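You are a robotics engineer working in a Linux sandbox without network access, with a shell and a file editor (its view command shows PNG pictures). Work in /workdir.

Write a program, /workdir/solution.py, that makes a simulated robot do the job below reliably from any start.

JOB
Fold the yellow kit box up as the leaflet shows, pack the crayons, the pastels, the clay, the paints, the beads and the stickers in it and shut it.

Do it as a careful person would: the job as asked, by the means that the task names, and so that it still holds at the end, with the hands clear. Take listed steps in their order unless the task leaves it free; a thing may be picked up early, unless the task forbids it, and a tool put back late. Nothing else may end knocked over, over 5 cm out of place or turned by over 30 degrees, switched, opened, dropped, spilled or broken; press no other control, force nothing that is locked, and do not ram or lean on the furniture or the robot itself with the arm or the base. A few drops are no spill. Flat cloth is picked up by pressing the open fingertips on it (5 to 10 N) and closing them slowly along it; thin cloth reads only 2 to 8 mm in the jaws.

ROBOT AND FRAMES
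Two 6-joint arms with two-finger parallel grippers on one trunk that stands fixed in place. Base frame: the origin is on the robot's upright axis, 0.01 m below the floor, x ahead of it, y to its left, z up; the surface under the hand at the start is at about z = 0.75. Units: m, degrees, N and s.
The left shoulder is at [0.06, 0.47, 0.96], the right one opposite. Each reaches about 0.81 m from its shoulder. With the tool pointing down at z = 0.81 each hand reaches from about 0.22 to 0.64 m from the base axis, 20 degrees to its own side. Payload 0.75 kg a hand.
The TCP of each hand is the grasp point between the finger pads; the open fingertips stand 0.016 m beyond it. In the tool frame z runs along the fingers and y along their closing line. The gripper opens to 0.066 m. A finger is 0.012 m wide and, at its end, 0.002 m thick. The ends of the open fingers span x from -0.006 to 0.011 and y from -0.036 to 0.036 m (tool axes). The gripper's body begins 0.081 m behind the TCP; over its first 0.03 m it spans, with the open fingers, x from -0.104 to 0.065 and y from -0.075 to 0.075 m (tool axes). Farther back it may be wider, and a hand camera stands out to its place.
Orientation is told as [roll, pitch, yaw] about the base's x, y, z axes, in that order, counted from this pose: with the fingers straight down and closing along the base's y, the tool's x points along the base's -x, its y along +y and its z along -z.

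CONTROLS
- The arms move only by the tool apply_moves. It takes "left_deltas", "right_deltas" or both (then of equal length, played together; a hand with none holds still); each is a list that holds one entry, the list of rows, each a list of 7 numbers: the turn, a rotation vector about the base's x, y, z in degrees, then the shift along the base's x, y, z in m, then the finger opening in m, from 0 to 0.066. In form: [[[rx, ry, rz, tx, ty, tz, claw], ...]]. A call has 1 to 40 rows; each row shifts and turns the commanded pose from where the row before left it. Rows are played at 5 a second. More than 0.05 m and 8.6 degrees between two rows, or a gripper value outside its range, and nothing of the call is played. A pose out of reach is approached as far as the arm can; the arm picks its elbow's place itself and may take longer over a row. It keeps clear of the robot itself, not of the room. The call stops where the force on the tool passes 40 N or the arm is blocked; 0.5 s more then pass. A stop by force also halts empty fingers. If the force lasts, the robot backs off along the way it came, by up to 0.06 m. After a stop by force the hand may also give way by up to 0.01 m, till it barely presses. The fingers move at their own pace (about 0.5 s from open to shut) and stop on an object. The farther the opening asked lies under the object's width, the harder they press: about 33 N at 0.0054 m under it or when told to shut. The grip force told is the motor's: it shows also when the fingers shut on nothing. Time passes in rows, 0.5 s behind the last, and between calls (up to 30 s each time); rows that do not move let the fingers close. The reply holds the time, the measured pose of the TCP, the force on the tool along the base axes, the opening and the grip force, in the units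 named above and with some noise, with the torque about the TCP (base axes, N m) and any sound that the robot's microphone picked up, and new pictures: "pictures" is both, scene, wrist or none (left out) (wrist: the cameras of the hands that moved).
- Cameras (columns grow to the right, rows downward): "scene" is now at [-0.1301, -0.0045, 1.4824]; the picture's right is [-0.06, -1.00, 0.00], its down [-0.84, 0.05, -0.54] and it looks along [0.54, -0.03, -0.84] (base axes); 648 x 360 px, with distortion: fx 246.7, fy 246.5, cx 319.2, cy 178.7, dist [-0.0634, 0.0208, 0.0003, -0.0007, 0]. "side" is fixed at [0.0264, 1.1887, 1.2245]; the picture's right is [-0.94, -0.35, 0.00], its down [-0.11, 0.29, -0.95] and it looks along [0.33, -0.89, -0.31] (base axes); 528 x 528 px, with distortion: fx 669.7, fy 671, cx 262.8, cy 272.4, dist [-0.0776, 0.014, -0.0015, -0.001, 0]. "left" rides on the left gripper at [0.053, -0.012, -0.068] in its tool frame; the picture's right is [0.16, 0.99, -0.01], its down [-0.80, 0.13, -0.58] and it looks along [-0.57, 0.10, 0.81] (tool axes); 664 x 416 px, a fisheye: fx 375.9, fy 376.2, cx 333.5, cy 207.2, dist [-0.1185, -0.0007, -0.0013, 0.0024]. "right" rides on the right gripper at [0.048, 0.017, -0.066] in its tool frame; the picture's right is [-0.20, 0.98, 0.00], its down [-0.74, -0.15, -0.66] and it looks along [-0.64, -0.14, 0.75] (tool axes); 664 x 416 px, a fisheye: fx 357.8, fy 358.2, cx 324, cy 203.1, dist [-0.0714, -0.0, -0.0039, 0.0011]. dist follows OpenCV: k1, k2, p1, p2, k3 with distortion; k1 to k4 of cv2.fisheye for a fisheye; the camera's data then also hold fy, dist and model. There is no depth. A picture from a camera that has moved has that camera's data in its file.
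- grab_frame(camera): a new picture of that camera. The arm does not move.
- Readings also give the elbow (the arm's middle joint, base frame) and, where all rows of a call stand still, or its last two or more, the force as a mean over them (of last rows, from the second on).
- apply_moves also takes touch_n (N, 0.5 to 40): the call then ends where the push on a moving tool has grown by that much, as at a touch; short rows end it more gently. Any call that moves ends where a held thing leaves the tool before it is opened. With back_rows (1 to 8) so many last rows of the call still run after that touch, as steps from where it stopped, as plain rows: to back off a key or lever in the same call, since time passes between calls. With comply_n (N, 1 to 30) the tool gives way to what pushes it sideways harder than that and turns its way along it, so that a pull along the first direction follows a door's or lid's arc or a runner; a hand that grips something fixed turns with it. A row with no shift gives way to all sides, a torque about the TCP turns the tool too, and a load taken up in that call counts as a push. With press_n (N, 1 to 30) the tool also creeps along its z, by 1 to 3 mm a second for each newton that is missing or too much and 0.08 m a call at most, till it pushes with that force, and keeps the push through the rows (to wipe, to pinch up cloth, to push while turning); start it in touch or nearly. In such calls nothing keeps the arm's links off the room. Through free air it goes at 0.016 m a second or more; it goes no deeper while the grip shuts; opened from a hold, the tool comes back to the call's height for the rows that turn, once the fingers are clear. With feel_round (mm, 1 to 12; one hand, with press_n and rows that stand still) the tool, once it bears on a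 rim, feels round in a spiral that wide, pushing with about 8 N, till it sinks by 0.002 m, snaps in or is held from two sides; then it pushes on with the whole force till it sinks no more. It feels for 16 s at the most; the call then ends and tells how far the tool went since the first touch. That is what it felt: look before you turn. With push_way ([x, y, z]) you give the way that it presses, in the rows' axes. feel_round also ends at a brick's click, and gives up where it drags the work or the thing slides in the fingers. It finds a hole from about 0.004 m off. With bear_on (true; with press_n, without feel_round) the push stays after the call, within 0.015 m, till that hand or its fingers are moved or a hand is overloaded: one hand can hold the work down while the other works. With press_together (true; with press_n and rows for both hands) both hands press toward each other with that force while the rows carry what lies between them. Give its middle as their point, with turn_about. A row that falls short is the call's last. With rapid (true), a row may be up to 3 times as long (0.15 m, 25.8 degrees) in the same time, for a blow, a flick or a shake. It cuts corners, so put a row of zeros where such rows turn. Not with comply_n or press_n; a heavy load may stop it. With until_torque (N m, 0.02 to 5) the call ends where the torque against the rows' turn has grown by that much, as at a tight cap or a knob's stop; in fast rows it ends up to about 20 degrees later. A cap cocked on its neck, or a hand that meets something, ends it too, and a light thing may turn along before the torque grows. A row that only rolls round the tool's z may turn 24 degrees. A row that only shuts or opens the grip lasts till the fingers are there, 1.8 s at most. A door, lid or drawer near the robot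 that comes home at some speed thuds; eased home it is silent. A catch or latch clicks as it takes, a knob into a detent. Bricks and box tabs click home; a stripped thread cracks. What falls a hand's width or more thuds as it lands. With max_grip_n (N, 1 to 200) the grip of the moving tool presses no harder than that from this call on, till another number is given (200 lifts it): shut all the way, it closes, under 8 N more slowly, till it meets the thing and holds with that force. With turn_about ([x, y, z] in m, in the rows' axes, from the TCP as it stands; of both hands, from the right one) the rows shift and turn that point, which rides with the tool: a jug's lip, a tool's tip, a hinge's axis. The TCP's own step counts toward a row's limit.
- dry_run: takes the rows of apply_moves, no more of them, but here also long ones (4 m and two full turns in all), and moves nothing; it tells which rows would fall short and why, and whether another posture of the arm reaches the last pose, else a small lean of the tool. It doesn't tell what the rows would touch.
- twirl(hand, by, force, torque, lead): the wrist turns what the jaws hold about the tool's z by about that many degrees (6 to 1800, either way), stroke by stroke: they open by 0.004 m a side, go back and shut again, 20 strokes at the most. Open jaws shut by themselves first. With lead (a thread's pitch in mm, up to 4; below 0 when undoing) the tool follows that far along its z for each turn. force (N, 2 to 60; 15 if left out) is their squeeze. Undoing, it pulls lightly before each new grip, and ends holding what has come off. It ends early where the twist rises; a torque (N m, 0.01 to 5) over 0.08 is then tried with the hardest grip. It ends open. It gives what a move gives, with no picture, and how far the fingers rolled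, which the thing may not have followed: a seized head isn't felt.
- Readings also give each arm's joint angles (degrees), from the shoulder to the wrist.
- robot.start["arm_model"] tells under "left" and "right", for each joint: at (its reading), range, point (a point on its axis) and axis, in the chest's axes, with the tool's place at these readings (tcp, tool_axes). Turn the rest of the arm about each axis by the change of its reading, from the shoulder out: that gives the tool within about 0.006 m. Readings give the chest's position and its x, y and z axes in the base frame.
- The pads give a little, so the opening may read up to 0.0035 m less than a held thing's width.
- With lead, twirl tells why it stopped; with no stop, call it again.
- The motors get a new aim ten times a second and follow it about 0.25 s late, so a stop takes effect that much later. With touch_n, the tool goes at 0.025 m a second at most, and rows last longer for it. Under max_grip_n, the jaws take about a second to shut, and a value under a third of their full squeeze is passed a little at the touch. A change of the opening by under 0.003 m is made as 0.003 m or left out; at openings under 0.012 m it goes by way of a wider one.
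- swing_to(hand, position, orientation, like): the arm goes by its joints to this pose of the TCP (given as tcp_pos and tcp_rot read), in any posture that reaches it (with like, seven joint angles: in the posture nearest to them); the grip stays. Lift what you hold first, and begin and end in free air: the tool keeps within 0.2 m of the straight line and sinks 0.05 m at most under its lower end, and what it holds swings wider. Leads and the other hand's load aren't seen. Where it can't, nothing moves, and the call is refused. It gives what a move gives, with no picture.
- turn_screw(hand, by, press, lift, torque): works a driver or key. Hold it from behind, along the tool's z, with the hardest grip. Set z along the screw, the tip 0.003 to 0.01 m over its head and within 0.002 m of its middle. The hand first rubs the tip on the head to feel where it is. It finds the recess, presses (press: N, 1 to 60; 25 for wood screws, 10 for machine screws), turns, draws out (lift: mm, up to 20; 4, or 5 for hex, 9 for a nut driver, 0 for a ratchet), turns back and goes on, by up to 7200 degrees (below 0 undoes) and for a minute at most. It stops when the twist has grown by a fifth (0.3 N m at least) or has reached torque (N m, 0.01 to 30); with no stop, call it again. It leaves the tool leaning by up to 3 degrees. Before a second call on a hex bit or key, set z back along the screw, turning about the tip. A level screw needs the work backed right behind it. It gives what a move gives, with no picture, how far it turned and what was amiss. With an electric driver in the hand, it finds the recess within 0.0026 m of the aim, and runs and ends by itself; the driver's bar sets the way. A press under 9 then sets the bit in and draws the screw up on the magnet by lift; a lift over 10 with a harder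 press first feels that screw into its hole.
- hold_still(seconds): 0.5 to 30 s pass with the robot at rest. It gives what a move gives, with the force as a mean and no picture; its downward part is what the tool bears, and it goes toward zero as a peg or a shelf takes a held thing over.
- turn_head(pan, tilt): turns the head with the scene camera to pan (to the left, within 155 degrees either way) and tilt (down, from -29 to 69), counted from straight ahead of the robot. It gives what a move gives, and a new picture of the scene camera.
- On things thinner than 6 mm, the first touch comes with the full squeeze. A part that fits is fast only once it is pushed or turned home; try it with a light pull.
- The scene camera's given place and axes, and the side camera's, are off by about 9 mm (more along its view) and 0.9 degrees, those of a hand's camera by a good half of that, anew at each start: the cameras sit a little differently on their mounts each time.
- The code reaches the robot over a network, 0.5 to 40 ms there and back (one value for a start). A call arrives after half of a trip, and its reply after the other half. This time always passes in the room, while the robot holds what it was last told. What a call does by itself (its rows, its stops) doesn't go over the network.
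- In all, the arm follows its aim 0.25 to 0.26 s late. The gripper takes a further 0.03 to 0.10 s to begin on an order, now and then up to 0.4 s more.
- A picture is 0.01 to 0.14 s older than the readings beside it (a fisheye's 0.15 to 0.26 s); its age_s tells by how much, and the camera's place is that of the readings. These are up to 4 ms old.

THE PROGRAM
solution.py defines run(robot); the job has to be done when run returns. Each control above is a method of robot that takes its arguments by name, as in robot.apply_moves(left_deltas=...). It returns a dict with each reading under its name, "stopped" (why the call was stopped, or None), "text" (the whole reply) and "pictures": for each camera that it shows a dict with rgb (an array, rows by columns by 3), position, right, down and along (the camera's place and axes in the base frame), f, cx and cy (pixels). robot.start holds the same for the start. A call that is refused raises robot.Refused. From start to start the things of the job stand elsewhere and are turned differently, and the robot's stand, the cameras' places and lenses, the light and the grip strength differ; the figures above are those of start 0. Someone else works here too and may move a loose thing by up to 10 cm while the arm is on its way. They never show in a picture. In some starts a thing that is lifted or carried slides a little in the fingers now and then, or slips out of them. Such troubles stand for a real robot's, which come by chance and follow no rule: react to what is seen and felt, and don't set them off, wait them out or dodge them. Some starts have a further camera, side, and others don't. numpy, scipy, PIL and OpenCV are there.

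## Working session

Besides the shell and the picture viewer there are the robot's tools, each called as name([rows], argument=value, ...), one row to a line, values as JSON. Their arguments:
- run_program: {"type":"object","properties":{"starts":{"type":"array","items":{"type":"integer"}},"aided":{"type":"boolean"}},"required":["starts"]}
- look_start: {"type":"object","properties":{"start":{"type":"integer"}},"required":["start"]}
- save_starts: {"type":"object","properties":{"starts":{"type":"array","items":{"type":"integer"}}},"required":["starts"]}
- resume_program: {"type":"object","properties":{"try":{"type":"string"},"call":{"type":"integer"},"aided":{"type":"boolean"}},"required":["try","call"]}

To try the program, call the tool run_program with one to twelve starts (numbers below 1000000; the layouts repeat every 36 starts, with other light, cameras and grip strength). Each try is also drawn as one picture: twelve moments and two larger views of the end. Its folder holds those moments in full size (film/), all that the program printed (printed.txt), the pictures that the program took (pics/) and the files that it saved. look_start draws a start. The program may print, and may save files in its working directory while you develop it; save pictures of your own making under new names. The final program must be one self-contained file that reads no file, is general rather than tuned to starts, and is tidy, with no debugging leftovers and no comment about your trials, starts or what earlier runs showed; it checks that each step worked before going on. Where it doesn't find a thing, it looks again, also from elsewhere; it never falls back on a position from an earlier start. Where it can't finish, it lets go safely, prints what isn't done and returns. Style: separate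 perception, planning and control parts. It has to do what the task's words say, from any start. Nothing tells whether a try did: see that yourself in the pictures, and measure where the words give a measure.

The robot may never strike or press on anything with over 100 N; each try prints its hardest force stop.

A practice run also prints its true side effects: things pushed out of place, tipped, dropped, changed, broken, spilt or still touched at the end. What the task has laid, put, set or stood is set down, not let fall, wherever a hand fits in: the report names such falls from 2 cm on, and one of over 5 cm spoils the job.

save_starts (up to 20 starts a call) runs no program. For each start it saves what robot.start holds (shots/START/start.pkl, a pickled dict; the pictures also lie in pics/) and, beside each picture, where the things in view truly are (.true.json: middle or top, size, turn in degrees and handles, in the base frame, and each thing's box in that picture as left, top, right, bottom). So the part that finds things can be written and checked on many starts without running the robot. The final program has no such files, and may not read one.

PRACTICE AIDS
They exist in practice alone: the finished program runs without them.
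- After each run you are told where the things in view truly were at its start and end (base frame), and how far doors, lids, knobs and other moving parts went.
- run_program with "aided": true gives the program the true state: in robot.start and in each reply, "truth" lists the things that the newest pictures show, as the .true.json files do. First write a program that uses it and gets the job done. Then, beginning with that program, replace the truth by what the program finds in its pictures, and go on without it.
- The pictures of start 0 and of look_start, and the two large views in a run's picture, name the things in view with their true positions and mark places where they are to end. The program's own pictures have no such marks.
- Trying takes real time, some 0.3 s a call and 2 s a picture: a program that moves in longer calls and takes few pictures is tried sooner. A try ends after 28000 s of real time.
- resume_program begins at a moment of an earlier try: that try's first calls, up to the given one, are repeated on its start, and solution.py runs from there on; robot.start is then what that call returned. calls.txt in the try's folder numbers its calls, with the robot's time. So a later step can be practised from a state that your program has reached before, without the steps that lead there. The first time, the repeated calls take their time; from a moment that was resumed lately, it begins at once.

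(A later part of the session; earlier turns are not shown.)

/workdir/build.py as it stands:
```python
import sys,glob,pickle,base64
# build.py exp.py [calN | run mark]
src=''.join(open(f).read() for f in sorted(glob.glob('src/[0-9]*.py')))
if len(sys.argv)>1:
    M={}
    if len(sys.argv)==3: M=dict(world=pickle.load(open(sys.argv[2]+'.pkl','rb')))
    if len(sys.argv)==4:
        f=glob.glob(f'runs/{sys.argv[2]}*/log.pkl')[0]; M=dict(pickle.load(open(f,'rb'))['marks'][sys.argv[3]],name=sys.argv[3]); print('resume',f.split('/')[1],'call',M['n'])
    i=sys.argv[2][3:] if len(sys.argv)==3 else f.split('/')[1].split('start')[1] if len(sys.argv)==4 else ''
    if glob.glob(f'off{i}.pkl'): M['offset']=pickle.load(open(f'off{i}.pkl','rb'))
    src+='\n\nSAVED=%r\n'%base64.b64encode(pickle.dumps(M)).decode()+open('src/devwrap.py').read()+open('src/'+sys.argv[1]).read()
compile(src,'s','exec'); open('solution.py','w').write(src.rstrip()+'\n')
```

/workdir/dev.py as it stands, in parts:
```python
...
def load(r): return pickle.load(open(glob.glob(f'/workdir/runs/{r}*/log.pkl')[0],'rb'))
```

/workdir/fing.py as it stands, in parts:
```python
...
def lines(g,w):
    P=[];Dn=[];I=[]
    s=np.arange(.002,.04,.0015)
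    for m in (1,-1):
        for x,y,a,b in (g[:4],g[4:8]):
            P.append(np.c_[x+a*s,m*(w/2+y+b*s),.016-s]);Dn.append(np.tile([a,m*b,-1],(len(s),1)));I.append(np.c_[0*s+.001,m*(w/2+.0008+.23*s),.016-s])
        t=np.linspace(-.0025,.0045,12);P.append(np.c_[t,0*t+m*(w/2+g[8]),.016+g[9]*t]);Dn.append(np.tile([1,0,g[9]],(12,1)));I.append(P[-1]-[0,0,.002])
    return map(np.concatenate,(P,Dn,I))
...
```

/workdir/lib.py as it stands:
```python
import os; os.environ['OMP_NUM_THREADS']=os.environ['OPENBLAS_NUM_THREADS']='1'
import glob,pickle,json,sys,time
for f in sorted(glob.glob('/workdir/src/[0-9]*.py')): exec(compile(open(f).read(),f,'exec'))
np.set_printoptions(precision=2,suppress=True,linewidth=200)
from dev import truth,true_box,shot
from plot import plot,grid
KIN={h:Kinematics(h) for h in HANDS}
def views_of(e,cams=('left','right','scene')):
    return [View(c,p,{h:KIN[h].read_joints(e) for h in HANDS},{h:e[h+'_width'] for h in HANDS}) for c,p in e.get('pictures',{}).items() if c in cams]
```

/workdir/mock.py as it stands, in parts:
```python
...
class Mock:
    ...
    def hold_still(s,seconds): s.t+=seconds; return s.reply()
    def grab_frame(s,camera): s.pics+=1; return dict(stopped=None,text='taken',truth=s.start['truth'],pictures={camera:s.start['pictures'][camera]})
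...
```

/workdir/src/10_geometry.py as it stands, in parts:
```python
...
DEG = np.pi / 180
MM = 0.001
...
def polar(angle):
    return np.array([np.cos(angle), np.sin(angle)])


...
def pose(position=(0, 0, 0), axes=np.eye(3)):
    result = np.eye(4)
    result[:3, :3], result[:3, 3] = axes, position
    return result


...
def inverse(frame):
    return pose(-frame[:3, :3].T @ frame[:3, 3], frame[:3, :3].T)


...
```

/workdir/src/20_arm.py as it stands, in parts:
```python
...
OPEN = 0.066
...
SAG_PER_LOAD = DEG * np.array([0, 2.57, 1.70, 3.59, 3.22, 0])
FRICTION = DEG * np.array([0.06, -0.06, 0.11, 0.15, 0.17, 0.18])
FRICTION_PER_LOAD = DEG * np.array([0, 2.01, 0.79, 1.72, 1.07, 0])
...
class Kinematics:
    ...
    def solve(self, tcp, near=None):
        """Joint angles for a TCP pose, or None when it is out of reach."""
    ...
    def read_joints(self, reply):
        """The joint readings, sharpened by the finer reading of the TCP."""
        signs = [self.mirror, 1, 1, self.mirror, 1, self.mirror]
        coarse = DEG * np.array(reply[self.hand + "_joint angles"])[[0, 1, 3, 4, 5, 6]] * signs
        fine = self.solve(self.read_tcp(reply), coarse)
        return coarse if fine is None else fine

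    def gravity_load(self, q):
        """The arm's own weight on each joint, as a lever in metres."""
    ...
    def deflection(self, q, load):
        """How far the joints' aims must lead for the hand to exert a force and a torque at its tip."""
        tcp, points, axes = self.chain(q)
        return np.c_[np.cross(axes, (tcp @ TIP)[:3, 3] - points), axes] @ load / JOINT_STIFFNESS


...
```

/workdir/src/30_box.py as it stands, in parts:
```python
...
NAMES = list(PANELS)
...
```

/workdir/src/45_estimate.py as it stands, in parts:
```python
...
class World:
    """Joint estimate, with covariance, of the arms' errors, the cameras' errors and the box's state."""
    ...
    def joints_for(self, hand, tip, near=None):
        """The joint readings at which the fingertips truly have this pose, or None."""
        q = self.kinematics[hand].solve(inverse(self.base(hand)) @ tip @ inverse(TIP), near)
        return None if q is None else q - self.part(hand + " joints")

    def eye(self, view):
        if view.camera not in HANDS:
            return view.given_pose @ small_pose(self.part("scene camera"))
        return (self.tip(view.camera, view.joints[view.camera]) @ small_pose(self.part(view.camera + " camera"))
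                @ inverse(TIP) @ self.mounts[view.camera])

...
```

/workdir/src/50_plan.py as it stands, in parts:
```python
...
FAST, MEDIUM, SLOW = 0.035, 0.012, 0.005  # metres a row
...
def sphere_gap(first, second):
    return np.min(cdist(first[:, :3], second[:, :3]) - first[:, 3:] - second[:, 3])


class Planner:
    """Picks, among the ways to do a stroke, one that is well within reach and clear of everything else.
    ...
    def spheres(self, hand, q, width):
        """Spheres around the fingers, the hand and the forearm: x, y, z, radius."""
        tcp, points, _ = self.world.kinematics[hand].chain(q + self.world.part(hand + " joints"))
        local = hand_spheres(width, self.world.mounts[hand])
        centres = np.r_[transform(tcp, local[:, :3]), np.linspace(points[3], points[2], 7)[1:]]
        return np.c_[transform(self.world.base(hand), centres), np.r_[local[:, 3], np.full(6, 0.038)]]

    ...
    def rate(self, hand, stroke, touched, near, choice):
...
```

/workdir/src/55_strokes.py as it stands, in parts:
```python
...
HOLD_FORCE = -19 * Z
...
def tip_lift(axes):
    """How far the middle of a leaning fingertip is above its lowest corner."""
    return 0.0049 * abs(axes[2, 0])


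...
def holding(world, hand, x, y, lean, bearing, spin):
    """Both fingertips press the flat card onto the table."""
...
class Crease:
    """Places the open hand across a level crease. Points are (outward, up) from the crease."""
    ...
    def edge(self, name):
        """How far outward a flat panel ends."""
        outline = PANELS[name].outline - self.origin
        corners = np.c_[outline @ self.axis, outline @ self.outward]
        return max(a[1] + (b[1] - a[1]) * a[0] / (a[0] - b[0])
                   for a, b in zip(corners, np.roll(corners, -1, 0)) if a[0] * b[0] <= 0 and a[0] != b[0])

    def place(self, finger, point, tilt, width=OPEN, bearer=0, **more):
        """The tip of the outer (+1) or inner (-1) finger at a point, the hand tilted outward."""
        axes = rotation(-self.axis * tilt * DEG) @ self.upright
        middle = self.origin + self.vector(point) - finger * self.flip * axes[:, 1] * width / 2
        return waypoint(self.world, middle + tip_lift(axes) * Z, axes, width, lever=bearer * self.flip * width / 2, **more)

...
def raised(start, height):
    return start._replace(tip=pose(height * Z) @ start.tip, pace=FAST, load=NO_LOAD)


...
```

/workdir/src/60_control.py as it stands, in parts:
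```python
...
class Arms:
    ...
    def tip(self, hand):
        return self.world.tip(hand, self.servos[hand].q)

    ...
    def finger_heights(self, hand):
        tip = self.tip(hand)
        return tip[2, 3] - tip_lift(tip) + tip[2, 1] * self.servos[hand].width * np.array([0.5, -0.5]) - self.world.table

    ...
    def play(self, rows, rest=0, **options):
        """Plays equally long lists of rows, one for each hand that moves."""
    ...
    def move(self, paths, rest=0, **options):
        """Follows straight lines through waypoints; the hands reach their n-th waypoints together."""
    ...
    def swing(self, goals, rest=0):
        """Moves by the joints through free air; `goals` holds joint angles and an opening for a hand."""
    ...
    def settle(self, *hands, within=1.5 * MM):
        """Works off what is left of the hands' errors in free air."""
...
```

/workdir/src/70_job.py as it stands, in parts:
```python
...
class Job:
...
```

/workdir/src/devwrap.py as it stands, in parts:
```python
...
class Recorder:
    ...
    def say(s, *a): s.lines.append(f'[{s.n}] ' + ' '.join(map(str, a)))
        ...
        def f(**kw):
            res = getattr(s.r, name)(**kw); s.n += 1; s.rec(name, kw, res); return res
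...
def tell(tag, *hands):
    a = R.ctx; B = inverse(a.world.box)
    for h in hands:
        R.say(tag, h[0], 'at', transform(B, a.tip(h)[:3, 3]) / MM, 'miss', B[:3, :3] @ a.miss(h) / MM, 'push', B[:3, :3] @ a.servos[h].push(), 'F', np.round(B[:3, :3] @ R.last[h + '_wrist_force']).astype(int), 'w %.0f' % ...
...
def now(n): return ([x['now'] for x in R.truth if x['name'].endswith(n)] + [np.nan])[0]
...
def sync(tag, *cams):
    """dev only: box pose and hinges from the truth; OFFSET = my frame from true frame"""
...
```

```bash
cd /workdir && cat $(ls -d runs/* | tail -1)/say.txt
```

```text
[9] (30, 1, 2, 9, 0, 0) [0.3 2.6] w66.1 g0 | [0.3 2.5] w59.1 g8 | [8.6 2.5] w58.5 g8 [ -1.    1.5 -20.7] ang 9.8 slip 0.1 [[0.438, 0.0]]
[16] (30, 1, 2, 9, 0, 1) [0.4 3. ] w66.1 g0 | [0.1 2.4] w59.9 g8 | [9.5 2.4] w59.6 g7 [ -1.9   2.  -20.6] ang 10.9 slip 0.1 [[0.438, 0.0]]
[23] (30, 1, 2, 9, 5, 1) [0.3 2.8] w66.1 g0 | [0.3 2.8] w61.6 g8 | [9.8 2.7] w61.0 g8 [  0.6   5.1 -22.9] ang 10.9 slip 0.3 [[0.437, 0.0]]
[30] (30, 1, 2, 12, 8, 1) [0.  2.4] w66.1 g0 | [0.5 3. ] w57.1 g11 | [8.5 2.6] w56.8 g12 [  0.8   8.7 -25.3] ang 9.5 slip 0.3 [[0.435, 0.0]]
[37] (30, 1, 1, 12, 8, 1) [0.2 2.4] w65.0 g0 | [0.5 2.8] w54.3 g11 | [7.8 2.5] w54.0 g10 [  1.1   8.2 -24.9] ang 8.8 slip 0.1 [[0.433, 0.001]]
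[44] (30, 1, 3, 12, 8, 1) [-0.   2.7] w65.5 g0 | [0.3 3.2] w48.4 g6 | [6.9 2.3] w42.8 g0 [ -0.    8.3 -24.7] ang -0.0 slip 6.9 [[0.428, 0.004]]
[51] (30, 1, 2, 16, 8, 1) [-0.1  2.4] w65.8 g0 | [0.2 2.7] w47.6 g3 | [6.9 2.3] w43.4 g0 [ -0.    8.6 -25. ] ang -0.0 slip 6.9 [[0.428, 0.004]]
[58] (30, 1, 2, 20, 8, 1) [-0.   2.3] w66.1 g0 | [0.2 2.9] w48.2 g5 | [7.1 2.5] w43.7 g0 [ -0.    8.4 -25.3] ang -0.0 slip 7.1 [[0.427, 0.005]]
[65] (30, 1, 2, 16, 4, 1) [-0.2  2.2] w65.8 g1 | [0.2 2.6] w47.3 g3 | [7.2 2.3] w44.2 g0 [ -1.6   6.  -23.7] ang -0.0 slip 7.2 [[0.428, 0.005]]
[72] (30, 1, 2, 12, 8, 0) [0.3 2.6] w66.1 g0 | [0.4 2.9] w48.2 g5 | [5.9 2.4] w43.1 g0 [  1.    7.5 -25.1] ang -0.0 slip 5.9 [[0.427, 0.005]]
[82] (20, 1, 2, 12, 8, 1) [-0.3  2.2] w66.1 g0 | [-0.3  2.4] w49.3 g6 | [6.8 2.3] w44.0 g0 [  1.6   6.3 -23.8] ang -0.0 slip 6.8 [[0.427, 0.005]]
[90] (38, 1, 2, 12, 8, 1) [0.5 2.8] w66.1 g0 | [0.4 2.9] w47.6 g3 | [7.2 2.5] w44.8 g0 [ -0.2   8.9 -24.1] ang -0.0 slip 7.2 [[0.427, 0.005]]
[100] (30, -1, 2, 12, 8, 1) [-0.6  1.8] w65.8 g0 | [-0.2  2.5] w48.2 g4 | [5.7 1.5] w43.7 g0 [ -1.1  10.1 -26.4] ang -0.0 slip 5.7 [[0.427, 0.005]]
```

```bash
cd /workdir && cat > src/e9.py <<'E'
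def experiment(a, w):
    j = Job(a); n = 'left side'; first = True; S = a.servos['left']
    for ln, flip, level, grip, rolls in ((30,1,1,3,(-3,-6,-9)),(30,1,1,5,(-3,-6,-9)),(30,1,1,7,(-3,-6,-9)),(30,1,0,9,(-3,-6,-9)),(30,1,-.7,9,(-3,-6,-9)),(30,1,.5,11,(-3,-6,-9)),(30,1,1,9,(-9,-12,-15,-18,-24))):
        c = Crease(w, n, -.07, -ln, flip); L = c.edge(n); gap = .3 * (OPEN - L); foot = np.array([L + gap - OPEN, .5 * MM]); held = OPEN - gap
        F = HOLD_FORCE
        mv = lambda *p, **k: a.move({'left': list(p)}, **k)
        st = lambda: '%s w%.1f g%.0f' % (np.round(a.finger_heights('left')[::flip] / MM, 1), S.width / MM, R.last['left_gripper_force'])
        down = c.place(-1, foot, level, pace=SLOW)
        if first:
            H = Planner(w).rate('right', holding(w, 'right', .04, .06, 15, -25, 0), NAMES, a.servos['right'].q, {})
            a.swing({'left': (w.joints_for('left', raised(down, .06).tip), OPEN), 'right': (H.joints[0], OPEN)}); j.play('approach', H); j.play('press', H, rest=1); first = False; tell('hold', 'right'); R.say(a.finger_heights('right') / MM)
        mv(raised(down, .01), rest=1); a.settle('left')
        mv(down, c.place(-1, foot, level, force=HOLD_FORCE), rest=1); s0 = st()
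        mv(c.place(-1, foot, level, held, force=F)._replace(width=L - .004), rest=8, max_grip_n=grip); s = [s0, st()]
        P = lambda r: c.place(-1, foot, r, held, bearer=-1, force=F, pace=SLOW)._replace(width=L - .004)
        for r in rolls:
            mv(P(r), rest=1); h = a.finger_heights('left')[::flip][0]; R.grab_frame(camera='left'); th = now(n)
            s.append('w%.1f g%.0f a%.1f s%.1f' % (S.width / MM, R.last['left_gripper_force'], th, h / MM - 50 * np.sin(th * DEG)))
        R.say((level, grip), ' | '.join(s))
        mv(c.place(-1, foot, r, force=HOLD_FORCE), rest=1); mv(c.place(-1, foot, r), c.place(-1, foot + (0, .01), 0)); sync('', 'left', 'right')
E
python3 build.py e9.py cal1 && python3 mock.py 1
```

```text
ok time 105 calls 89 pics 37
```

run_program(starts=[1], aided=true)

```text
start 1: the program ran to its end; ended at 92 s after 100 calls; force stops 0; side effects: kit box is still touched; kit box back is still touched; picture: runs/020_start1/film.png
truly, at the start (base frame, m): yellow kit box middle [0.439, 0.0, 0.75], turned -169.0 degrees; crayons middle [0.403, 0.405, 0.757], turned -76.0 degrees; yellow kit box inside top [0.44, -0.002, 0.752], turned -169.0 degrees; pastels middle [0.587, 0.298, 0.758], turned -150.0 degrees; clay middle [0.333, -0.355, 0.76], turned 172.0 degrees; paints middle [0.335, 0.305, 0.758], turned -150.0 degrees; beads middle [0.621, -0.319, 0.759], turned -76.0 degrees; stickers middle [0.584, -0.494, 0.756], turned -10.0 degrees; yellow kit box right back ear middle [0.342, -0.138, 0.75], turned to 0.0 degrees (shut 90.0, open 0.0); yellow kit box right lid wing middle [0.374, -0.249, 0.75], turned to 0.0 degrees (shut 90.0, open 0.0); yellow kit box back wall middle [0.462, -0.115,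 0.75], turned to -0.0 degrees (shut 90.0, open 0.0); yellow kit box lid middle [0.483, -0.225, 0.75], turned to 0.0 degrees (shut 90.0, open 0.0); yellow kit box right front ear middle [0.298, 0.092, 0.75], turned to -0.0 degrees (shut 90.0, open 0.0); yellow kit box front wall middle [0.417, 0.114, 0.75], turned to -0.0 degrees (shut 90.0, open 0.0); yellow kit box wall top middle [0.412, 0.142, 0.75], turned to -0.0 degrees (shut 90.0, open 0.0); yellow kit box inner wall middle [0.407, 0.17, 0.75], turned to 0.0 degrees (shut 90.0, open 0.0)
truly, at the end (base frame, m): yellow kit box middle [0.438, -0.001, 0.75], turned -169.0 degrees; crayons middle [0.403, 0.405, 0.757], turned -76.0 degrees; yellow kit box inside top [0.438, -0.002, 0.752], turned -169.0 degrees; pastels middle [0.587, 0.298, 0.758], turned -150.0 degrees; clay middle [0.333, -0.355, 0.76], turned 172.0 degrees; paints middle [0.335, 0.305, 0.758], turned -150.0 degrees; beads middle [0.621, -0.319, 0.759], turned -76.0 degrees; stickers middle [0.584, -0.494, 0.756], turned -10.0 degrees; yellow kit box left front ear middle [0.534, 0.138, 0.75], turned to 0.0 degrees (shut 90.0, open 0.0); yellow kit box back wall middle [0.46, -0.115, 0.75], turned to 0.0 degrees (shut 90.0, open 0.0); yellow kit box left side middle [0.557, 0.023, 0.75], turned to 0.1 degrees (shut 90.0, open 0.0); yellow kit box right back ear middle [0.341, -0.138, 0.75], turned to 0.0 degrees (shut 90.0, open 0.0); yellow kit box right side middle [0.318, -0.024, 0.75], turned to 0.0 degrees (shut 90.0, open 0.0); yellow kit box front wall middle [0.415, 0.114, 0.75], turned to 0.0 degrees (shut 90.0, open 0.0); yellow kit box wall top middle [0.41, 0.142, 0.75], turned to -0.0 degrees (shut 90.0, open 0.0); yellow kit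 box inner wall middle [0.404, 0.169, 0.75], turned to -0.0 degrees (shut 90.0, open 0.0)
truly, parts that move: yellow kit box right back ear turns from 90 (shut) to 0 (open) degrees: 0 at the start, 0 to 0 on the way, 0 at the end; yellow kit box right lid wing turns from 90 (shut) to 0 (open) degrees: 0 at the start, 0 to 0 on the way, 0 at the end; yellow kit box back wall turns from 90 (shut) to 0 (open) degrees: -0 at the start, -0 to -0 on the way, 0 at the end; yellow kit box lid turns from 90 (shut) to 0 (open) degrees: 0 at the start, 0 to 0 on the way, -0 at the end; yellow kit box right front ear turns from 90 (shut) to 0 (open) degrees: -0 at the start, -0 to -0 on the way, -0 at the end; yellow kit box front wall turns from 90 (shut) to 0 (open) degrees: -0 at the start, -0 to -0 on the way, 0 at the end; yellow kit box wall top turns from 90 (shut) to 0 (open) degrees: -0 at the start, -0 to -0 on the way, -0 at the end; yellow kit box inner wall turns from 90 (shut) to 0 (open) degrees: 0 at the start, 0 to 0 on the way, -0 at the end
```

```bash
cd /workdir && cat $(ls -d runs/* | tail -1)/say.txt
```

```text
[3] hold r at [40.9 61.4  4. ] miss [0.9 1.4 0.7] push [ -1.9  -1.5 -21.5] F [ 1  2 23] w 66
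[3] [2.5 3. ]
[12] (1, 3) [0.5 2.5] w65.5 g0 | [0.3 2.4] w60.2 g3 | w60.2 g3 a4.5 s0.8 | w47.3 g1 a0.2 s6.9 | w46.5 g0 a0.2 s9.0
[16]  TRUE ([0.439, -0.001, 0.75], -169.0, 0) 
[25] (1, 5) [0.4 2.6] w65.0 g0 | [0.7 2.4] w61.9 g5 | w61.6 g5 a5.8 s-0.0 | w61.6 g5 a8.9 s-0.2 | w46.5 g1 a0.0 s9.3
[29]  TRUE ([0.438, -0.001, 0.75], -169.0, 0) 
[38] (1, 7) [0.4 2.6] w65.2 g0 | [0.3 2.1] w61.6 g6 | w61.6 g6 a5.3 s0.1 | w61.3 g6 a9.3 s0.1 | w60.8 g6 a13.0 s0.7
[42]  TRUE ([0.438, -0.001, 0.75], -169.0, 0) 
[51] (0, 9) [1.3 2.5] w64.7 g0 | [1.1 2.4] w60.5 g7 | w60.2 g8 a4.7 s0.7 | w59.9 g8 a8.6 s0.7 | w58.8 g8 a12.5 s0.4
[55]  TRUE ([0.438, -0.001, 0.75], -169.0, 0) 
[65] (-0.7, 9) [1.5 2.4] w65.0 g0 | [2.  2.5] w61.3 g8 | w61.0 g8 a4.0 s1.2 | w60.8 g7 a7.6 s1.2 | w47.9 g0 a0.0 s9.4
[69]  TRUE ([0.438, -0.001, 0.75], -169.0, 0) 
[79] (0.5, 11) [0.2 2.3] w65.0 g0 | [0.6 2.3] w60.5 g10 | w59.1 g9 a5.8 s0.2 | w58.0 g10 a9.6 s0.1 | w56.6 g9 a13.1 s-0.1
[83]  TRUE ([0.438, -0.001, 0.75], -169.0, 0) 
[96] (1, 9) [0.4 2.6] w65.8 g0 | [0.3 2.3] w61.6 g7 | w60.2 g8 a13.0 s0.2 | w45.6 g0 a0.1 s11.5 | w45.1 g0 a0.1 s13.4 | w44.8 g0 a0.1 s15.5 | w44.2 g0 a0.1 s20.0
[100]  TRUE ([0.438, -0.001, 0.75], -169.0, 0) 
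```

```bash
cd /workdir && cat > src/e9.py <<'E'
def experiment(a, w):
    j = Job(a); S = a.servos['left']
    for n, ln, flip, hold, grip, inw, rolls in (('left side',30,1,(.06,.02,15,-25,0),12,5,(-6,-9,-12,-15,-18,-24,-32)), ('right side',10,-1,(-.02,.06,15,50,180),12,5,(-6,-12,-18,-32))):
        level = 1
        c = Crease(w, n, -.07, -ln, flip); L = c.edge(n); gap = .4 * (OPEN - L); foot = np.array([L + gap - OPEN, .5 * MM]); held = OPEN - gap
        F = HOLD_FORCE
        mv = lambda *p, **k: a.move({'left': list(p)}, **k)
        st = lambda: '%s w%.1f g%.0f' % (np.round(a.finger_heights('left')[::flip] / MM, 1), S.width / MM, R.last['left_gripper_force'])
        down = c.place(-1, foot, level, pace=SLOW)
        H = Planner(w).rate('right', holding(w, 'right', *hold), NAMES, a.servos['right'].q, {})
        a.swing({'left': (w.joints_for('left', raised(down, .06).tip), OPEN), 'right': (H.joints[0], OPEN)}); j.play('approach', H); j.play('press', H, rest=1)
        mv(raised(down, .01), rest=1); a.settle('left')
        mv(down, c.place(-1, foot, level, force=HOLD_FORCE), rest=1); s0 = st()
        mv(c.place(-1, foot, level, held, force=F)._replace(width=L - .008), rest=6, max_grip_n=8); s = [s0, st()]
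        P = lambda r, p: c.place(-1, foot, r, held, bearer=-1, force=F - p * c.outward, pace=SLOW)._replace(width=L - .008)
        mv(P(-3, 2))
        R.say(sphere_gap(Planner(w).spheres('left', w.joints_for('left', P(-32, 0).tip), OPEN), H.spheres))
        for r in rolls:
            mv(P(r, inw), rest=1, max_grip_n=grip); h = a.finger_heights('left')[::flip][0]; R.grab_frame(camera='left'); th = now(n)
            s.append('w%.1f g%.0f F%.0f a%.1f s%.1f' % (S.width / MM, R.last['left_gripper_force'], np.linalg.norm(R.last['left_wrist_force']), th, h / MM - 50 * np.sin(th * DEG)))
        R.say((level, grip), ' | '.join(s)); tell('', 'left'); R.hold_still(seconds=3)
        mv(c.place(-1, foot, r, force=HOLD_FORCE), rest=1); mv(c.place(-1, foot, r), c.place(-1, foot + (0, .01), 0), c.place(-1, foot + (0, .06), 0)); sync('', 'left', 'right')
E
python3 build.py e9.py cal1 && python3 mock.py 1 && cut -c1-60 /tmp/mock/say.txt
```

```text
ok time 59 calls 39 pics 15
[11] 0.02027057965631841
[25] (1, 12) [-49.9 -44. ] w66.0 g0 | [-28.8 -26.1] w42.0 g0
[25]  l at [-70.3 -77.4 -21.1] miss [ 41.9  -7.4 -41. ] push
[30]  TRUE ([0.439, 0.0, 0.75], -169.0, 0) 
[41] 0.02862619843492142
[49] (1, 12) [-28.3 -29.2] w66.0 g0 | [-26.3 -26.9] w42.0 g0
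[49]  l at [ 86.  -88.4 -11.6] miss [-26.2 -18.4 -30.1] push
[54]  TRUE ([0.439, 0.0, 0.75], -169.0, 0) 
```

run_program(starts=[1], aided=true)

```text
start 1: the program ran to its end; ended at 60 s after 49 calls; force stops 0; side effects: kit box is still touched; picture: runs/021_start1/film.png
truly, at the start (base frame, m): yellow kit box middle [0.439, 0.0, 0.75], turned -169.0 degrees; crayons middle [0.403, 0.405, 0.757], turned -76.0 degrees; yellow kit box inside top [0.44, -0.002, 0.752], turned -169.0 degrees; pastels middle [0.587, 0.298, 0.758], turned -150.0 degrees; clay middle [0.333, -0.355, 0.76], turned 172.0 degrees; paints middle [0.335, 0.305, 0.758], turned -150.0 degrees; beads middle [0.621, -0.319, 0.759], turned -76.0 degrees; stickers middle [0.584, -0.494, 0.756], turned -10.0 degrees; yellow kit box right back ear middle [0.342, -0.138, 0.75], turned to 0.0 degrees (shut 90.0, open 0.0); yellow kit box right lid wing middle [0.374, -0.249, 0.75], turned to 0.0 degrees (shut 90.0, open 0.0); yellow kit box back wall middle [0.462, -0.115, 0.75], turned to -0.0 degrees (shut 90.0, open 0.0); yellow kit box lid middle [0.483, -0.225, 0.75], turned to 0.0 degrees (shut 90.0, open 0.0); yellow kit box right front ear middle [0.298, 0.092, 0.75], turned to -0.0 degrees (shut 90.0, open 0.0); yellow kit box front wall middle [0.417, 0.114, 0.75], turned to -0.0 degrees (shut 90.0, open 0.0); yellow kit box wall top middle [0.412, 0.142, 0.75], turned to -0.0 degrees (shut 90.0, open 0.0); yellow kit box inner wall middle [0.407, 0.17, 0.75], turned to 0.0 degrees (shut 90.0, open 0.0)
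truly, at the end (base frame, m): yellow kit box middle [0.436, 0.001, 0.75], turned -168.0 degrees; crayons middle [0.403, 0.405, 0.757], turned -76.0 degrees; yellow kit box inside top [0.437, -0.001, 0.752], turned -168.0 degrees; pastels middle [0.587, 0.298, 0.758], turned -150.0 degrees; clay middle [0.333, -0.355, 0.76], turned 172.0 degrees; paints middle [0.335, 0.305, 0.758], turned -150.0 degrees; beads middle [0.621, -0.319, 0.759], turned -76.0 degrees; stickers middle [0.584, -0.494, 0.756], turned -10.0 degrees; yellow kit box back wall middle [0.461, -0.113, 0.75], turned to 0.0 degrees (shut 90.0, open 0.0); yellow kit box right front ear middle [0.293, 0.09, 0.751], turned to 0.0 degrees (shut 90.0, open 0.0); yellow kit box right side middle [0.317, -0.025, 0.751], turned to 0.8 degrees (shut 90.0, open 0.0); yellow kit box left back ear middle [0.58, -0.087, 0.753], turned to 0.0 degrees (shut 90.0, open 0.0); yellow kit box left side middle [0.555, 0.027, 0.753], turned to 7.5 degrees (shut 90.0, open 0.0); yellow kit box right back ear middle [0.342, -0.138, 0.751], turned to 0.0 degrees (shut 90.0, open 0.0); yellow kit box front wall middle [0.412, 0.115, 0.75], turned to 0.1 degrees (shut 90.0, open 0.0); yellow kit box lid middle [0.485, -0.222, 0.75], turned to -0.0 degrees (shut 90.0, open 0.0)
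truly, parts that move: yellow kit box right back ear turns from 90 (shut) to 0 (open) degrees: 0 at the start, 0 to 0 on the way, 0 at the end; yellow kit box right lid wing turns from 90 (shut) to 0 (open) degrees: 0 at the start, 0 to 0 on the way, 0 at the end; yellow kit box back wall turns from 90 (shut) to 0 (open) degrees: -0 at the start, -0 to -0 on the way, 0 at the end; yellow kit box lid turns from 90 (shut) to 0 (open) degrees: 0 at the start, 0 to 0 on the way, -0 at the end; yellow kit box right front ear turns from 90 (shut) to 0 (open) degrees: -0 at the start, -0 to -0 on the way, 0 at the end; yellow kit box front wall turns from 90 (shut) to 0 (open) degrees: -0 at the start, -0 to 0.1 on the way, 0.1 at the end; yellow kit box wall top turns from 90 (shut) to 0 (open) degrees: -0 at the start, -0 to -0 on the way, -0 at the end; yellow kit box inner wall turns from 90 (shut) to 0 (open) degrees: 0 at the start, 0 to 0 on the way, -0 at the end
```

```bash
cd /workdir && cat $(ls -d runs/* | tail -1)/say.txt
```

```text
[10] 0.02027057965631841
[24] (1, 12) [0.4 2.5] w65.5 g0 | [0.5 2.3] w58.8 g8 | w55.7 g11 F24 a9.0 s0.4 | w55.7 g10 F23 a11.7 s0.4 | w55.2 g11 F22 a15.1 s0.5 | w54.9 g11 F23 a17.8 s0.3 | w54.0 g11 F23 a21.6 s0.3 | w48.7 g10 F23 a26.7 s0.2 | w38.9 g0 F20 a7.5 s17.0
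[24]  l at [-106.3  -77.4   15.3] miss [ 5.9 -7.4 -4.6] push [ -7.7  13.7 -29.3] F [-11   5  16] w 39
[29]  TRUE ([0.436, 0.001, 0.75], -168.0, 0) ls=7.5
[36] 0.027732423441128192
[44] (1, 12) [0.5 2. ] w66.1 g0 | [0.4 2. ] w57.4 g8 | w40.3 g0 F21 a0.8 s5.5 | w40.6 g0 F22 a0.8 s9.4 | w40.0 g0 F23 a0.8 s13.6 | w38.1 g0 F26 a0.8 s21.7
[44]  l at [103.2 -69.5  13.2] miss [-8.9  0.5 -5.3] push [ -2.5  -3.9 -12.8] F [11 -8 22] w 38
[49]  TRUE ([0.436, 0.001, 0.75], -168.0, 0) ls=7.5 rs=0.8
```

```bash
cd /workdir && cat > force.py <<'E'
# force.py run first last hand: force estimate weighted by friction, and the friction the big joints then have
from lib import *
np.set_printoptions(precision=1)
L=pickle.load(open(sorted(glob.glob(f'runs/{sys.argv[1]}*/log.pkl'))[0],'rb'))['log']; w=World(KIN); h=sys.argv[4]; k=KIN[h]
for e in L:
    if int(sys.argv[2])<=e['n']<=int(sys.argv[3]) and 'time_s' in e and 'state' in e:
        w.state=e['state']; B=inverse(w.box)[:3,:3]; q=k.read_joints(e); s=e['servo'][h]; qc=k.solve(s['command'],q); ld=k.gravity_load(q)
        lead=qc+SAG_PER_LOAD*ld-q; fr=FRICTION+FRICTION_PER_LOAD*abs(ld)
        C=np.stack([k.deflection(q,a) for a in np.eye(6)[:3]],1); sg=np.hypot(fr*[.5,2,2,.5,.5,.5],.08*DEG)
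        A=C/sg[:,None]; F=np.linalg.lstsq(A,(lead-s['lean']*fr*[1,0,0,1,1,1])/sg,rcond=None)[0]; sd=np.sqrt(np.linalg.inv(A.T@A)[2,2])
        T=inverse(w.box)@w.tip(h,q); wd=e[h+'_width']
        print(e['n'],'cmd',B@s['target'][2][:3],'est',B@F,'+-%.0f'%sd,'read',-B@e[h+'_wrist_force'],'fric share',(lead-C@F)/fr,'lean',s['lean'][1:3],'x',(T[0,3]+T[0,1]*wd*np.array([.5,-.5]))/MM)
E
python3 force.py 021 7 24 left; echo; python3 force.py 021 33 40 left; echo;  python3 force.py 011 2 5 left
```

```text
7 cmd [0. 0. 0.] est [-0.2  0.4 -0.2] +-2 read [ 13.  -10.1   6.3] fric share [ 0.  -1.1  1.   0.  -0.1 -1.2] lean [-1.  1.] x [-153.3  -87.2]
8 cmd [ -0.  -0. -19.] est [ -0.7   1.3 -25. ] +-2 read [  8.5  -6.7 -24.1] fric share [-0.   0.2 -1.1  0.8  1.2  6.1] lean [1. 1.] x [-152.4  -87. ]
9 cmd [ -0.  -0. -19.] est [  0.    0.3 -23.7] +-2 read [  5.1  -4.5 -12. ] fric share [-1.  -1.5 -1.8 -1.  -0.8  6.6] lean [-1.  1.] x [-145.5  -86.7]
10 cmd [  2.  -0. -19.] est [ -3.    6.1 -35.5] +-3 read [ 12.8  -9.3 -11.6] fric share [-1.1 -3.1 -1.9  0.6 -0.4 16. ] lean [-1.  1.] x [-145.2  -86.8]
11 cmd [  5.  -0. -19.] est [  1.1   5.  -22.8] +-3 read [ 19.5  -9.7 -11. ] fric share [-1.  -1.1  0.4  0.7 -0.7  8.2] lean [-1.  1.] x [-143.4  -88. ]
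13 cmd [  5.  -0. -19.] est [ -1.7   8.4 -28.8] +-4 read [ 18.4  -8.5 -11.5] fric share [-1.  -1.8  1.   0.6 -0.7  9.1] lean [-1.  1.] x [-142.6  -87.5]
15 cmd [  5.  -0. -19.] est [ -0.6   7.  -22.4] +-5 read [ 16.6  -7.4 -11.6] fric share [-1.  -0.8  1.3  0.4 -0.6  9.7] lean [-1.  1.] x [-141.1  -86.9]
17 cmd [  5.  -0. -19.] est [ -8.   15.7 -42.6] +-5 read [ 18.2  -8.7 -10.7] fric share [-1.1 -3.4  0.7  0.9 -0.7  6.4] lean [-1.  1.] x [-140.6  -87.2]
19 cmd [  5.  -0. -19.] est [-15.1  23.6 -67.3] +-7 read [ 18.3  -7.4 -11.6] fric share [-1.3 -6.2 -5.1  3.  -1.   0.6] lean [-1.  1.] x [-138.6  -86.9]
21 cmd [  5.  -0. -19.] est [-11.4  19.5 -45.6] +-11 read [ 19.1  -8.1 -11.1] fric share [-1.1 -3.3  0.   2.9 -1.2 -5.3] lean [-1.  1.] x [-136.   -91.3]
23 cmd [  5.  -0. -19.] est [  1.5   3.6 -10.3] +-15 read [ 10.7  -5.1 -16. ] fric share [ -1.2   1.2   3.4   9.2  -1.2 -10. ] lean [-1.  1.] x [-122.9  -89.7]

33 cmd [0. 0. 0.] est [ 0.2 -1.4  4.4] +-8 read [ 0.4 -0.8 -3.9] fric share [-0.7  1.6  1.  -2.4 -1.   2.2] lean [1. 1.] x [ 87.6 153.7]
34 cmd [  0.  -0. -19.] est [ 0.  -0.9 -7.3] +-8 read [ -0.1  -0.7 -24.7] fric share [-0.2  2.7  2.9 -2.1  1.   0.9] lean [1. 1.] x [ 87.8 153.9]
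35 cmd [  0.  -0. -19.] est [ 0.6 -2.3  8.3] +-8 read [ -1.8   7.6 -23.4] fric share [ 2.3  4.7  4.1 -5.4  0.9 -3.4] lean [ 1. -1.] x [ 87.9 145.3]
36 cmd [ -2.  -0. -19.] est [-0.6 -4.5 23.2] +-6 read [ -4.8   5.  -23.3] fric share [ 1.8  6.9  5.8 -3.1  0.9 -5.5] lean [ 1. -1.] x [ 88.1 145.2]
37 cmd [ -5.  -0. -19.] est [ -2.9  -1.7 -13.6] +-5 read [ -7.8   1.5 -19.7] fric share [ 1.1  1.2  0.9 -0.7  0.9 -4.9] lean [ 1. -1.] x [ 87.8 127.9]
39 cmd [ -5.  -0. -19.] est [-2.3 -4.4 -5.8] +-3 read [ -8.   3. -20.] fric share [ 1.   2.5 -0.6 -1.   1.  -0.7] lean [ 1. -1.] x [ 87.8 127.6]

2 cmd [0. 0. 0.] est [ 0.2 -0.6 -8.9] +-8 read [ 0.2 -1.  -4.1] fric share [-0.6 -0.4 -0.9 -0.3 -1.  -1.6] lean [1. 1.] x [ 83.3 149.3]
3 cmd [ -0.   0. -15.] est [  0.4  -0.8 -19.8] +-8 read [  2.5  -6.1 -23. ] fric share [-0.7  0.5 -1.  -0.8 -1.  -2.3] lean [1. 1.] x [ 83.1 148.8]
4 cmd [ -0.   0. -15.] est [ -0.3   0.1 -19.3] +-8 read [ -2.2   2.6 -22. ] fric share [ 1.6  0.5 -1.8 -2.   1.   0.7] lean [ 1. -1.] x [ 84.7 147.1]
5 cmd [ -0.   0. -15.] est [-0.3  0.  -8. ] +-2 read [ -8.3  16.2 -22.6] fric share [ 1.   2.3 -1.1 -1.   1.   1.2] lean [ 1. -1.] x [ 84.3 135.4]
```

```bash
cd /workdir && cat > src/e9.py <<'E'
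def experiment(a, w):
    j = Job(a); S = a.servos['left']; n = 'right side'; first = True
    for ln, tilt, inw, dn in ((0,0,7,15),(0,0,4,15),(0,10,4,15),(0,20,4,15),(0,35,4,15),(0,10,2.5,15),(0,20,2.5,15),(0,35,2.5,15),(0,10,4,4),(25,0,4,15),(25,10,4,15),(25,20,4,15),(25,10,2.5,15)):
        c = Crease(w, n, -.05, -ln, -1); L = c.edge(n)
        mv = lambda *p, **k: a.move({'left': list(p)}, **k)
        def fin():
            T = inverse(w.box) @ a.tip('left'); return (T[:3, 3] - T[:3, 1] * S.width / 2 - tip_lift(T) * Z)[[0, 2]] / MM
        down = c.place(1, (L + .003, -1.5 * MM), tilt, pace=SLOW)
        if first:
            H = Planner(w).rate('right', holding(w, 'right', -.04, .03, 35, 0, 0), NAMES, a.servos['right'].q, {})
            a.swing({'left': (w.joints_for('left', raised(down, .06).tip), OPEN), 'right': (H.joints[0], OPEN)}); j.play('approach', H); j.play('press', H, rest=1); first = False
            R.say(sphere_gap(Planner(w).spheres('left', w.joints_for('left', pose(.03*X) @ down.tip), OPEN), H.spheres))
        mv(raised(down, .01), rest=1); a.settle('left')
        P = lambda th, p, d=0: c.place(1, L * polar(th * DEG) - (0, 1.5 * MM), tilt, bearer=1, force=-d * Z - p * c.outward, pace=.002)
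        mv(down, P(0, inw, 2), rest=1); s = [fin()]
        mv(P(0, inw, dn), rest=1); s.append(fin())
        for th in (6, 12):
            mv(P(th, inw, -.1 * th), rest=1); f = fin(); R.grab_frame(camera='left'); t = now(n)
            s.append('%s a%.1f s%.1f' % (f, t, f[1] - 50 * np.sin(t * DEG)))
        R.say((ln, tilt, inw, dn), *s)
        mv(raised(P(12, 0), 0), raised(down, .015)); sync('', 'left'); R.lines[-2] += R.lines.pop()[10:]
E
python3 build.py e9.py cal1 && python3 mock.py 1 && head -1 /tmp/mock/say.txt
```

```text
ok time 146 calls 133 pics 39
[14] (0, 0, 7, 15) [104.7  -8. ] [109.1 -26.1] [102.9  15.2] anan snan [101.9  21.2] anan snan ([0.439, 0.0, 0.75], -169.0, 0) 
```

```bash
cd /workdir && sed -i 's/R.lines\[-2\] += R.lines.pop()\[10:\]/x = R.lines.pop()[10:]; R.lines[-1] += x/' src/e9.py && python3 build.py e9.py cal1 && python3 mock.py 1 && head -1 /tmp/mock/say.txt
```

```text
ok time 146 calls 133 pics 39
[3] -9.066004418009643e-05
```

```bash
cd /workdir && sed -i "s/-.04, .03, 35, 0, 0/-.075, .04, 35, 0, 180/" src/e9.py && python3 build.py e9.py cal1 && python3 mock.py 1 && head -1 /tmp/mock/say.txt
```

```text
ERROR [0] Traceback (most recent call last):
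  File "solution.py", line 1256, in run
    try: experiment(a, a.world)
         ~~~~~~~~~~^^^^^^^^^^^^
  File "solution.py", line 1301, in experiment
    a.swing({'left': (w.joints_for('left', raised(down, .06).tip), OPEN), 'right': (H.joints[0], OPEN)}); j.play('approach', H); j.play('press', H, rest=1); first = False
                                                                                    ^^^^^^^^
AttributeError: 'NoneType' object has no attribute 'joints'

 time 0 calls 0 pics 0
[0] Traceback (most recent call last):
```

```bash
cd /workdir && sed -i "s/-.075, .04, 35, 0, 180/-.075, .04, 35, 0, 0/" src/e9.py && python3 build.py e9.py cal1 && python3 mock.py 1 && head -1 /tmp/mock/say.txt
```

```text
ok time 146 calls 133 pics 39
[3] 0.017222932761151503
```

run_program(starts=[1], aided=true)

```text
start 1: the program ran to its end; ended at 116 s after 132 calls; force stops 0; side effects: kit box is still touched; picture: runs/022_start1/film.png
truly, at the start (base frame, m): yellow kit box middle [0.439, 0.0, 0.75], turned -169.0 degrees; crayons middle [0.403, 0.405, 0.757], turned -76.0 degrees; yellow kit box inside top [0.44, -0.002, 0.752], turned -169.0 degrees; pastels middle [0.587, 0.298, 0.758], turned -150.0 degrees; clay middle [0.333, -0.355, 0.76], turned 172.0 degrees; paints middle [0.335, 0.305, 0.758], turned -150.0 degrees; beads middle [0.621, -0.319, 0.759], turned -76.0 degrees; stickers middle [0.584, -0.494, 0.756], turned -10.0 degrees; yellow kit box right back ear middle [0.342, -0.138, 0.75], turned to 0.0 degrees (shut 90.0, open 0.0); yellow kit box right lid wing middle [0.374, -0.249, 0.75], turned to 0.0 degrees (shut 90.0, open 0.0); yellow kit box back wall middle [0.462, -0.115, 0.75], turned to -0.0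 degrees (shut 90.0, open 0.0); yellow kit box lid middle [0.483, -0.225, 0.75], turned to 0.0 degrees (shut 90.0, open 0.0); yellow kit box right front ear middle [0.298, 0.092, 0.75], turned to -0.0 degrees (shut 90.0, open 0.0); yellow kit box front wall middle [0.417, 0.114, 0.75], turned to -0.0 degrees (shut 90.0, open 0.0); yellow kit box wall top middle [0.412, 0.142, 0.75], turned to -0.0 degrees (shut 90.0, open 0.0); yellow kit box inner wall middle [0.407, 0.17, 0.75], turned to 0.0 degrees (shut 90.0, open 0.0)
truly, at the end (base frame, m): yellow kit box middle [0.439, -0.002, 0.75], turned -171.0 degrees; crayons middle [0.403, 0.405, 0.757], turned -76.0 degrees; yellow kit box inside top [0.44, -0.004, 0.752], turned -171.0 degrees; pastels middle [0.587, 0.298, 0.758], turned -150.0 degrees; clay middle [0.333, -0.355, 0.76], turned 172.0 degrees; paints middle [0.335, 0.305, 0.758], turned -150.0 degrees; beads middle [0.621, -0.319, 0.759], turned -76.0 degrees; stickers middle [0.584, -0.494, 0.756], turned -10.0 degrees; yellow kit box right side middle [0.319, -0.022, 0.75], turned to 0.6 degrees (shut 90.0, open 0.0); yellow kit box right front ear middle [0.3, 0.094, 0.751], turned to 0.2 degrees (shut 90.0, open 0.0); yellow kit box left side middle [0.559, 0.018, 0.75], turned to 0.0 degrees (shut 90.0, open 0.0); yellow kit box left back ear middle [0.578, -0.096, 0.75], turned to 0.0 degrees (shut 90.0, open 0.0); yellow kit box back wall middle [0.459, -0.117, 0.75], turned to 0.0 degrees (shut 90.0, open 0.0); yellow kit box front wall middle [0.42, 0.113, 0.75], turned to 0.0 degrees (shut 90.0, open 0.0); yellow kit box wall top middle [0.415, 0.141, 0.75], turned to -0.0 degrees (shut 90.0, open 0.0); yellow kit box left front ear middle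 [0.54, 0.134, 0.75], turned to 0.0 degrees (shut 90.0, open 0.0)
truly, parts that move: yellow kit box right back ear turns from 90 (shut) to 0 (open) degrees: 0 at the start, 0 to 0.1 on the way, 0.1 at the end; yellow kit box right lid wing turns from 90 (shut) to 0 (open) degrees: 0 at the start, 0 to 0 on the way, 0 at the end; yellow kit box back wall turns from 90 (shut) to 0 (open) degrees: -0 at the start, -0 to -0 on the way, 0 at the end; yellow kit box lid turns from 90 (shut) to 0 (open) degrees: 0 at the start, 0 to 0 on the way, 0 at the end; yellow kit box right front ear turns from 90 (shut) to 0 (open) degrees: -0 at the start, -0 to 0.3 on the way, 0.2 at the end; yellow kit box front wall turns from 90 (shut) to 0 (open) degrees: -0 at the start, -0 to -0 on the way, 0 at the end; yellow kit box wall top turns from 90 (shut) to 0 (open) degrees: -0 at the start, -0 to -0 on the way, -0 at the end; yellow kit box inner wall turns from 90 (shut) to 0 (open) degrees: 0 at the start, 0 to 0 on the way, -0 at the end
```

```bash
cd /workdir && cat $(ls -d runs/* | tail -1)/say.txt
```

```text
[3] 0.017222932761151503
[10] (0, 0, 7, 15) [123.8   2. ] [118.6   1.6] [103.5   5.8] a-0.0 s5.8 [103.5  11.2] a-0.0 s11.2 ([0.438, -0.002, 0.75], -169.0, 0) 
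[23] (0, 0, 4, 15) [138.3   1.8] [137.    1.9] [122.4   6.7] a-0.0 s6.7 [122.2  11.6] a-0.0 s11.6 ([0.437, -0.003, 0.75], -169.0, 0) 
[34] (0, 10, 4, 15) [145.9   0.1] [145.9  -0.4] [145.8   1.5] a2.8 s-0.9 [145.1   6.1] a7.9 s-0.7 ([0.438, -0.002, 0.75], -169.0, 0) rs=0.7
[43] (0, 20, 4, 15) [146.2  -0.2] [145.9  -0.3] [145.5   2.6] a3.6 s-0.5 [145.    6.1] a7.2 s-0.2 ([0.438, -0.002, 0.75], -170.0, 0) 
[55] (0, 35, 4, 15) [145.2   2.4] [145.2   1.6] [144.7   5.1] a3.5 s2.1 [144.1   8.9] a7.5 s2.3 ([0.438, -0.002, 0.75], -170.0, 0) 
[64] (0, 10, 2.5, 15) [145.9  -0.5] [145.7  -0.6] [145.7   3. ] a4.1 s-0.6 [129.7  12. ] a0.4 s11.7 ([0.438, -0.002, 0.75], -170.0, 0) 
[73] (0, 20, 2.5, 15) [146.   -0.2] [145.7  -0.4] [145.7   2.1] a3.1 s-0.6 [131.   12.1] a0.6 s11.6 ([0.438, -0.002, 0.75], -170.0, 0) rs=0.6
[83] (0, 35, 2.5, 15) [148.8   0.4] [148.7   0.3] [145.8   2.6] a3.0 s-0.0 [131.1   9.7] a1.2 s8.7 ([0.438, -0.002, 0.75], -170.0, 0) rs=1.2
[92] (0, 10, 4, 4) [145.6  -0.7] [145.6  -0.7] [145.8   1.6] a3.7 s-1.7 [145.2   6. ] a8.7 s-1.6 ([0.438, -0.002, 0.75], -170.0, 0) 
[102] (25, 0, 4, 15) [145.9   1.7] [145.8   0.8] [145.8   3.3] a2.7 s1.0 [119.8  13.6] a0.6 s13.1E ([0.439, -0.002, 0.75], -170.0, 0) rs=0.6
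[111] (25, 10, 4, 15) [146.4  -0.3] [145.7  -0.4] [146.    0.6] a1.6 s-0.8 [145.5   5.6] a7.3 s-0.7E ([0.439, -0.002, 0.75], -170.0, 0) 
[121] (25, 20, 4, 15) [146.1   0.4] [145.6   0.4] [145.6   2.6] a2.8 s0.2 [130.8  11.9] a0.2 s11.7E ([0.439, -0.002, 0.75], -171.0, 0) 
[130] (25, 10, 2.5, 15) [145.9  -0.4] [145.2  -0.2] [146.1   2. ] a2.6 s-0.3 [130.7  12. ] a0.6 s11.5E ([0.439, -0.002, 0.75], -171.0, 0) rs=0.6
```

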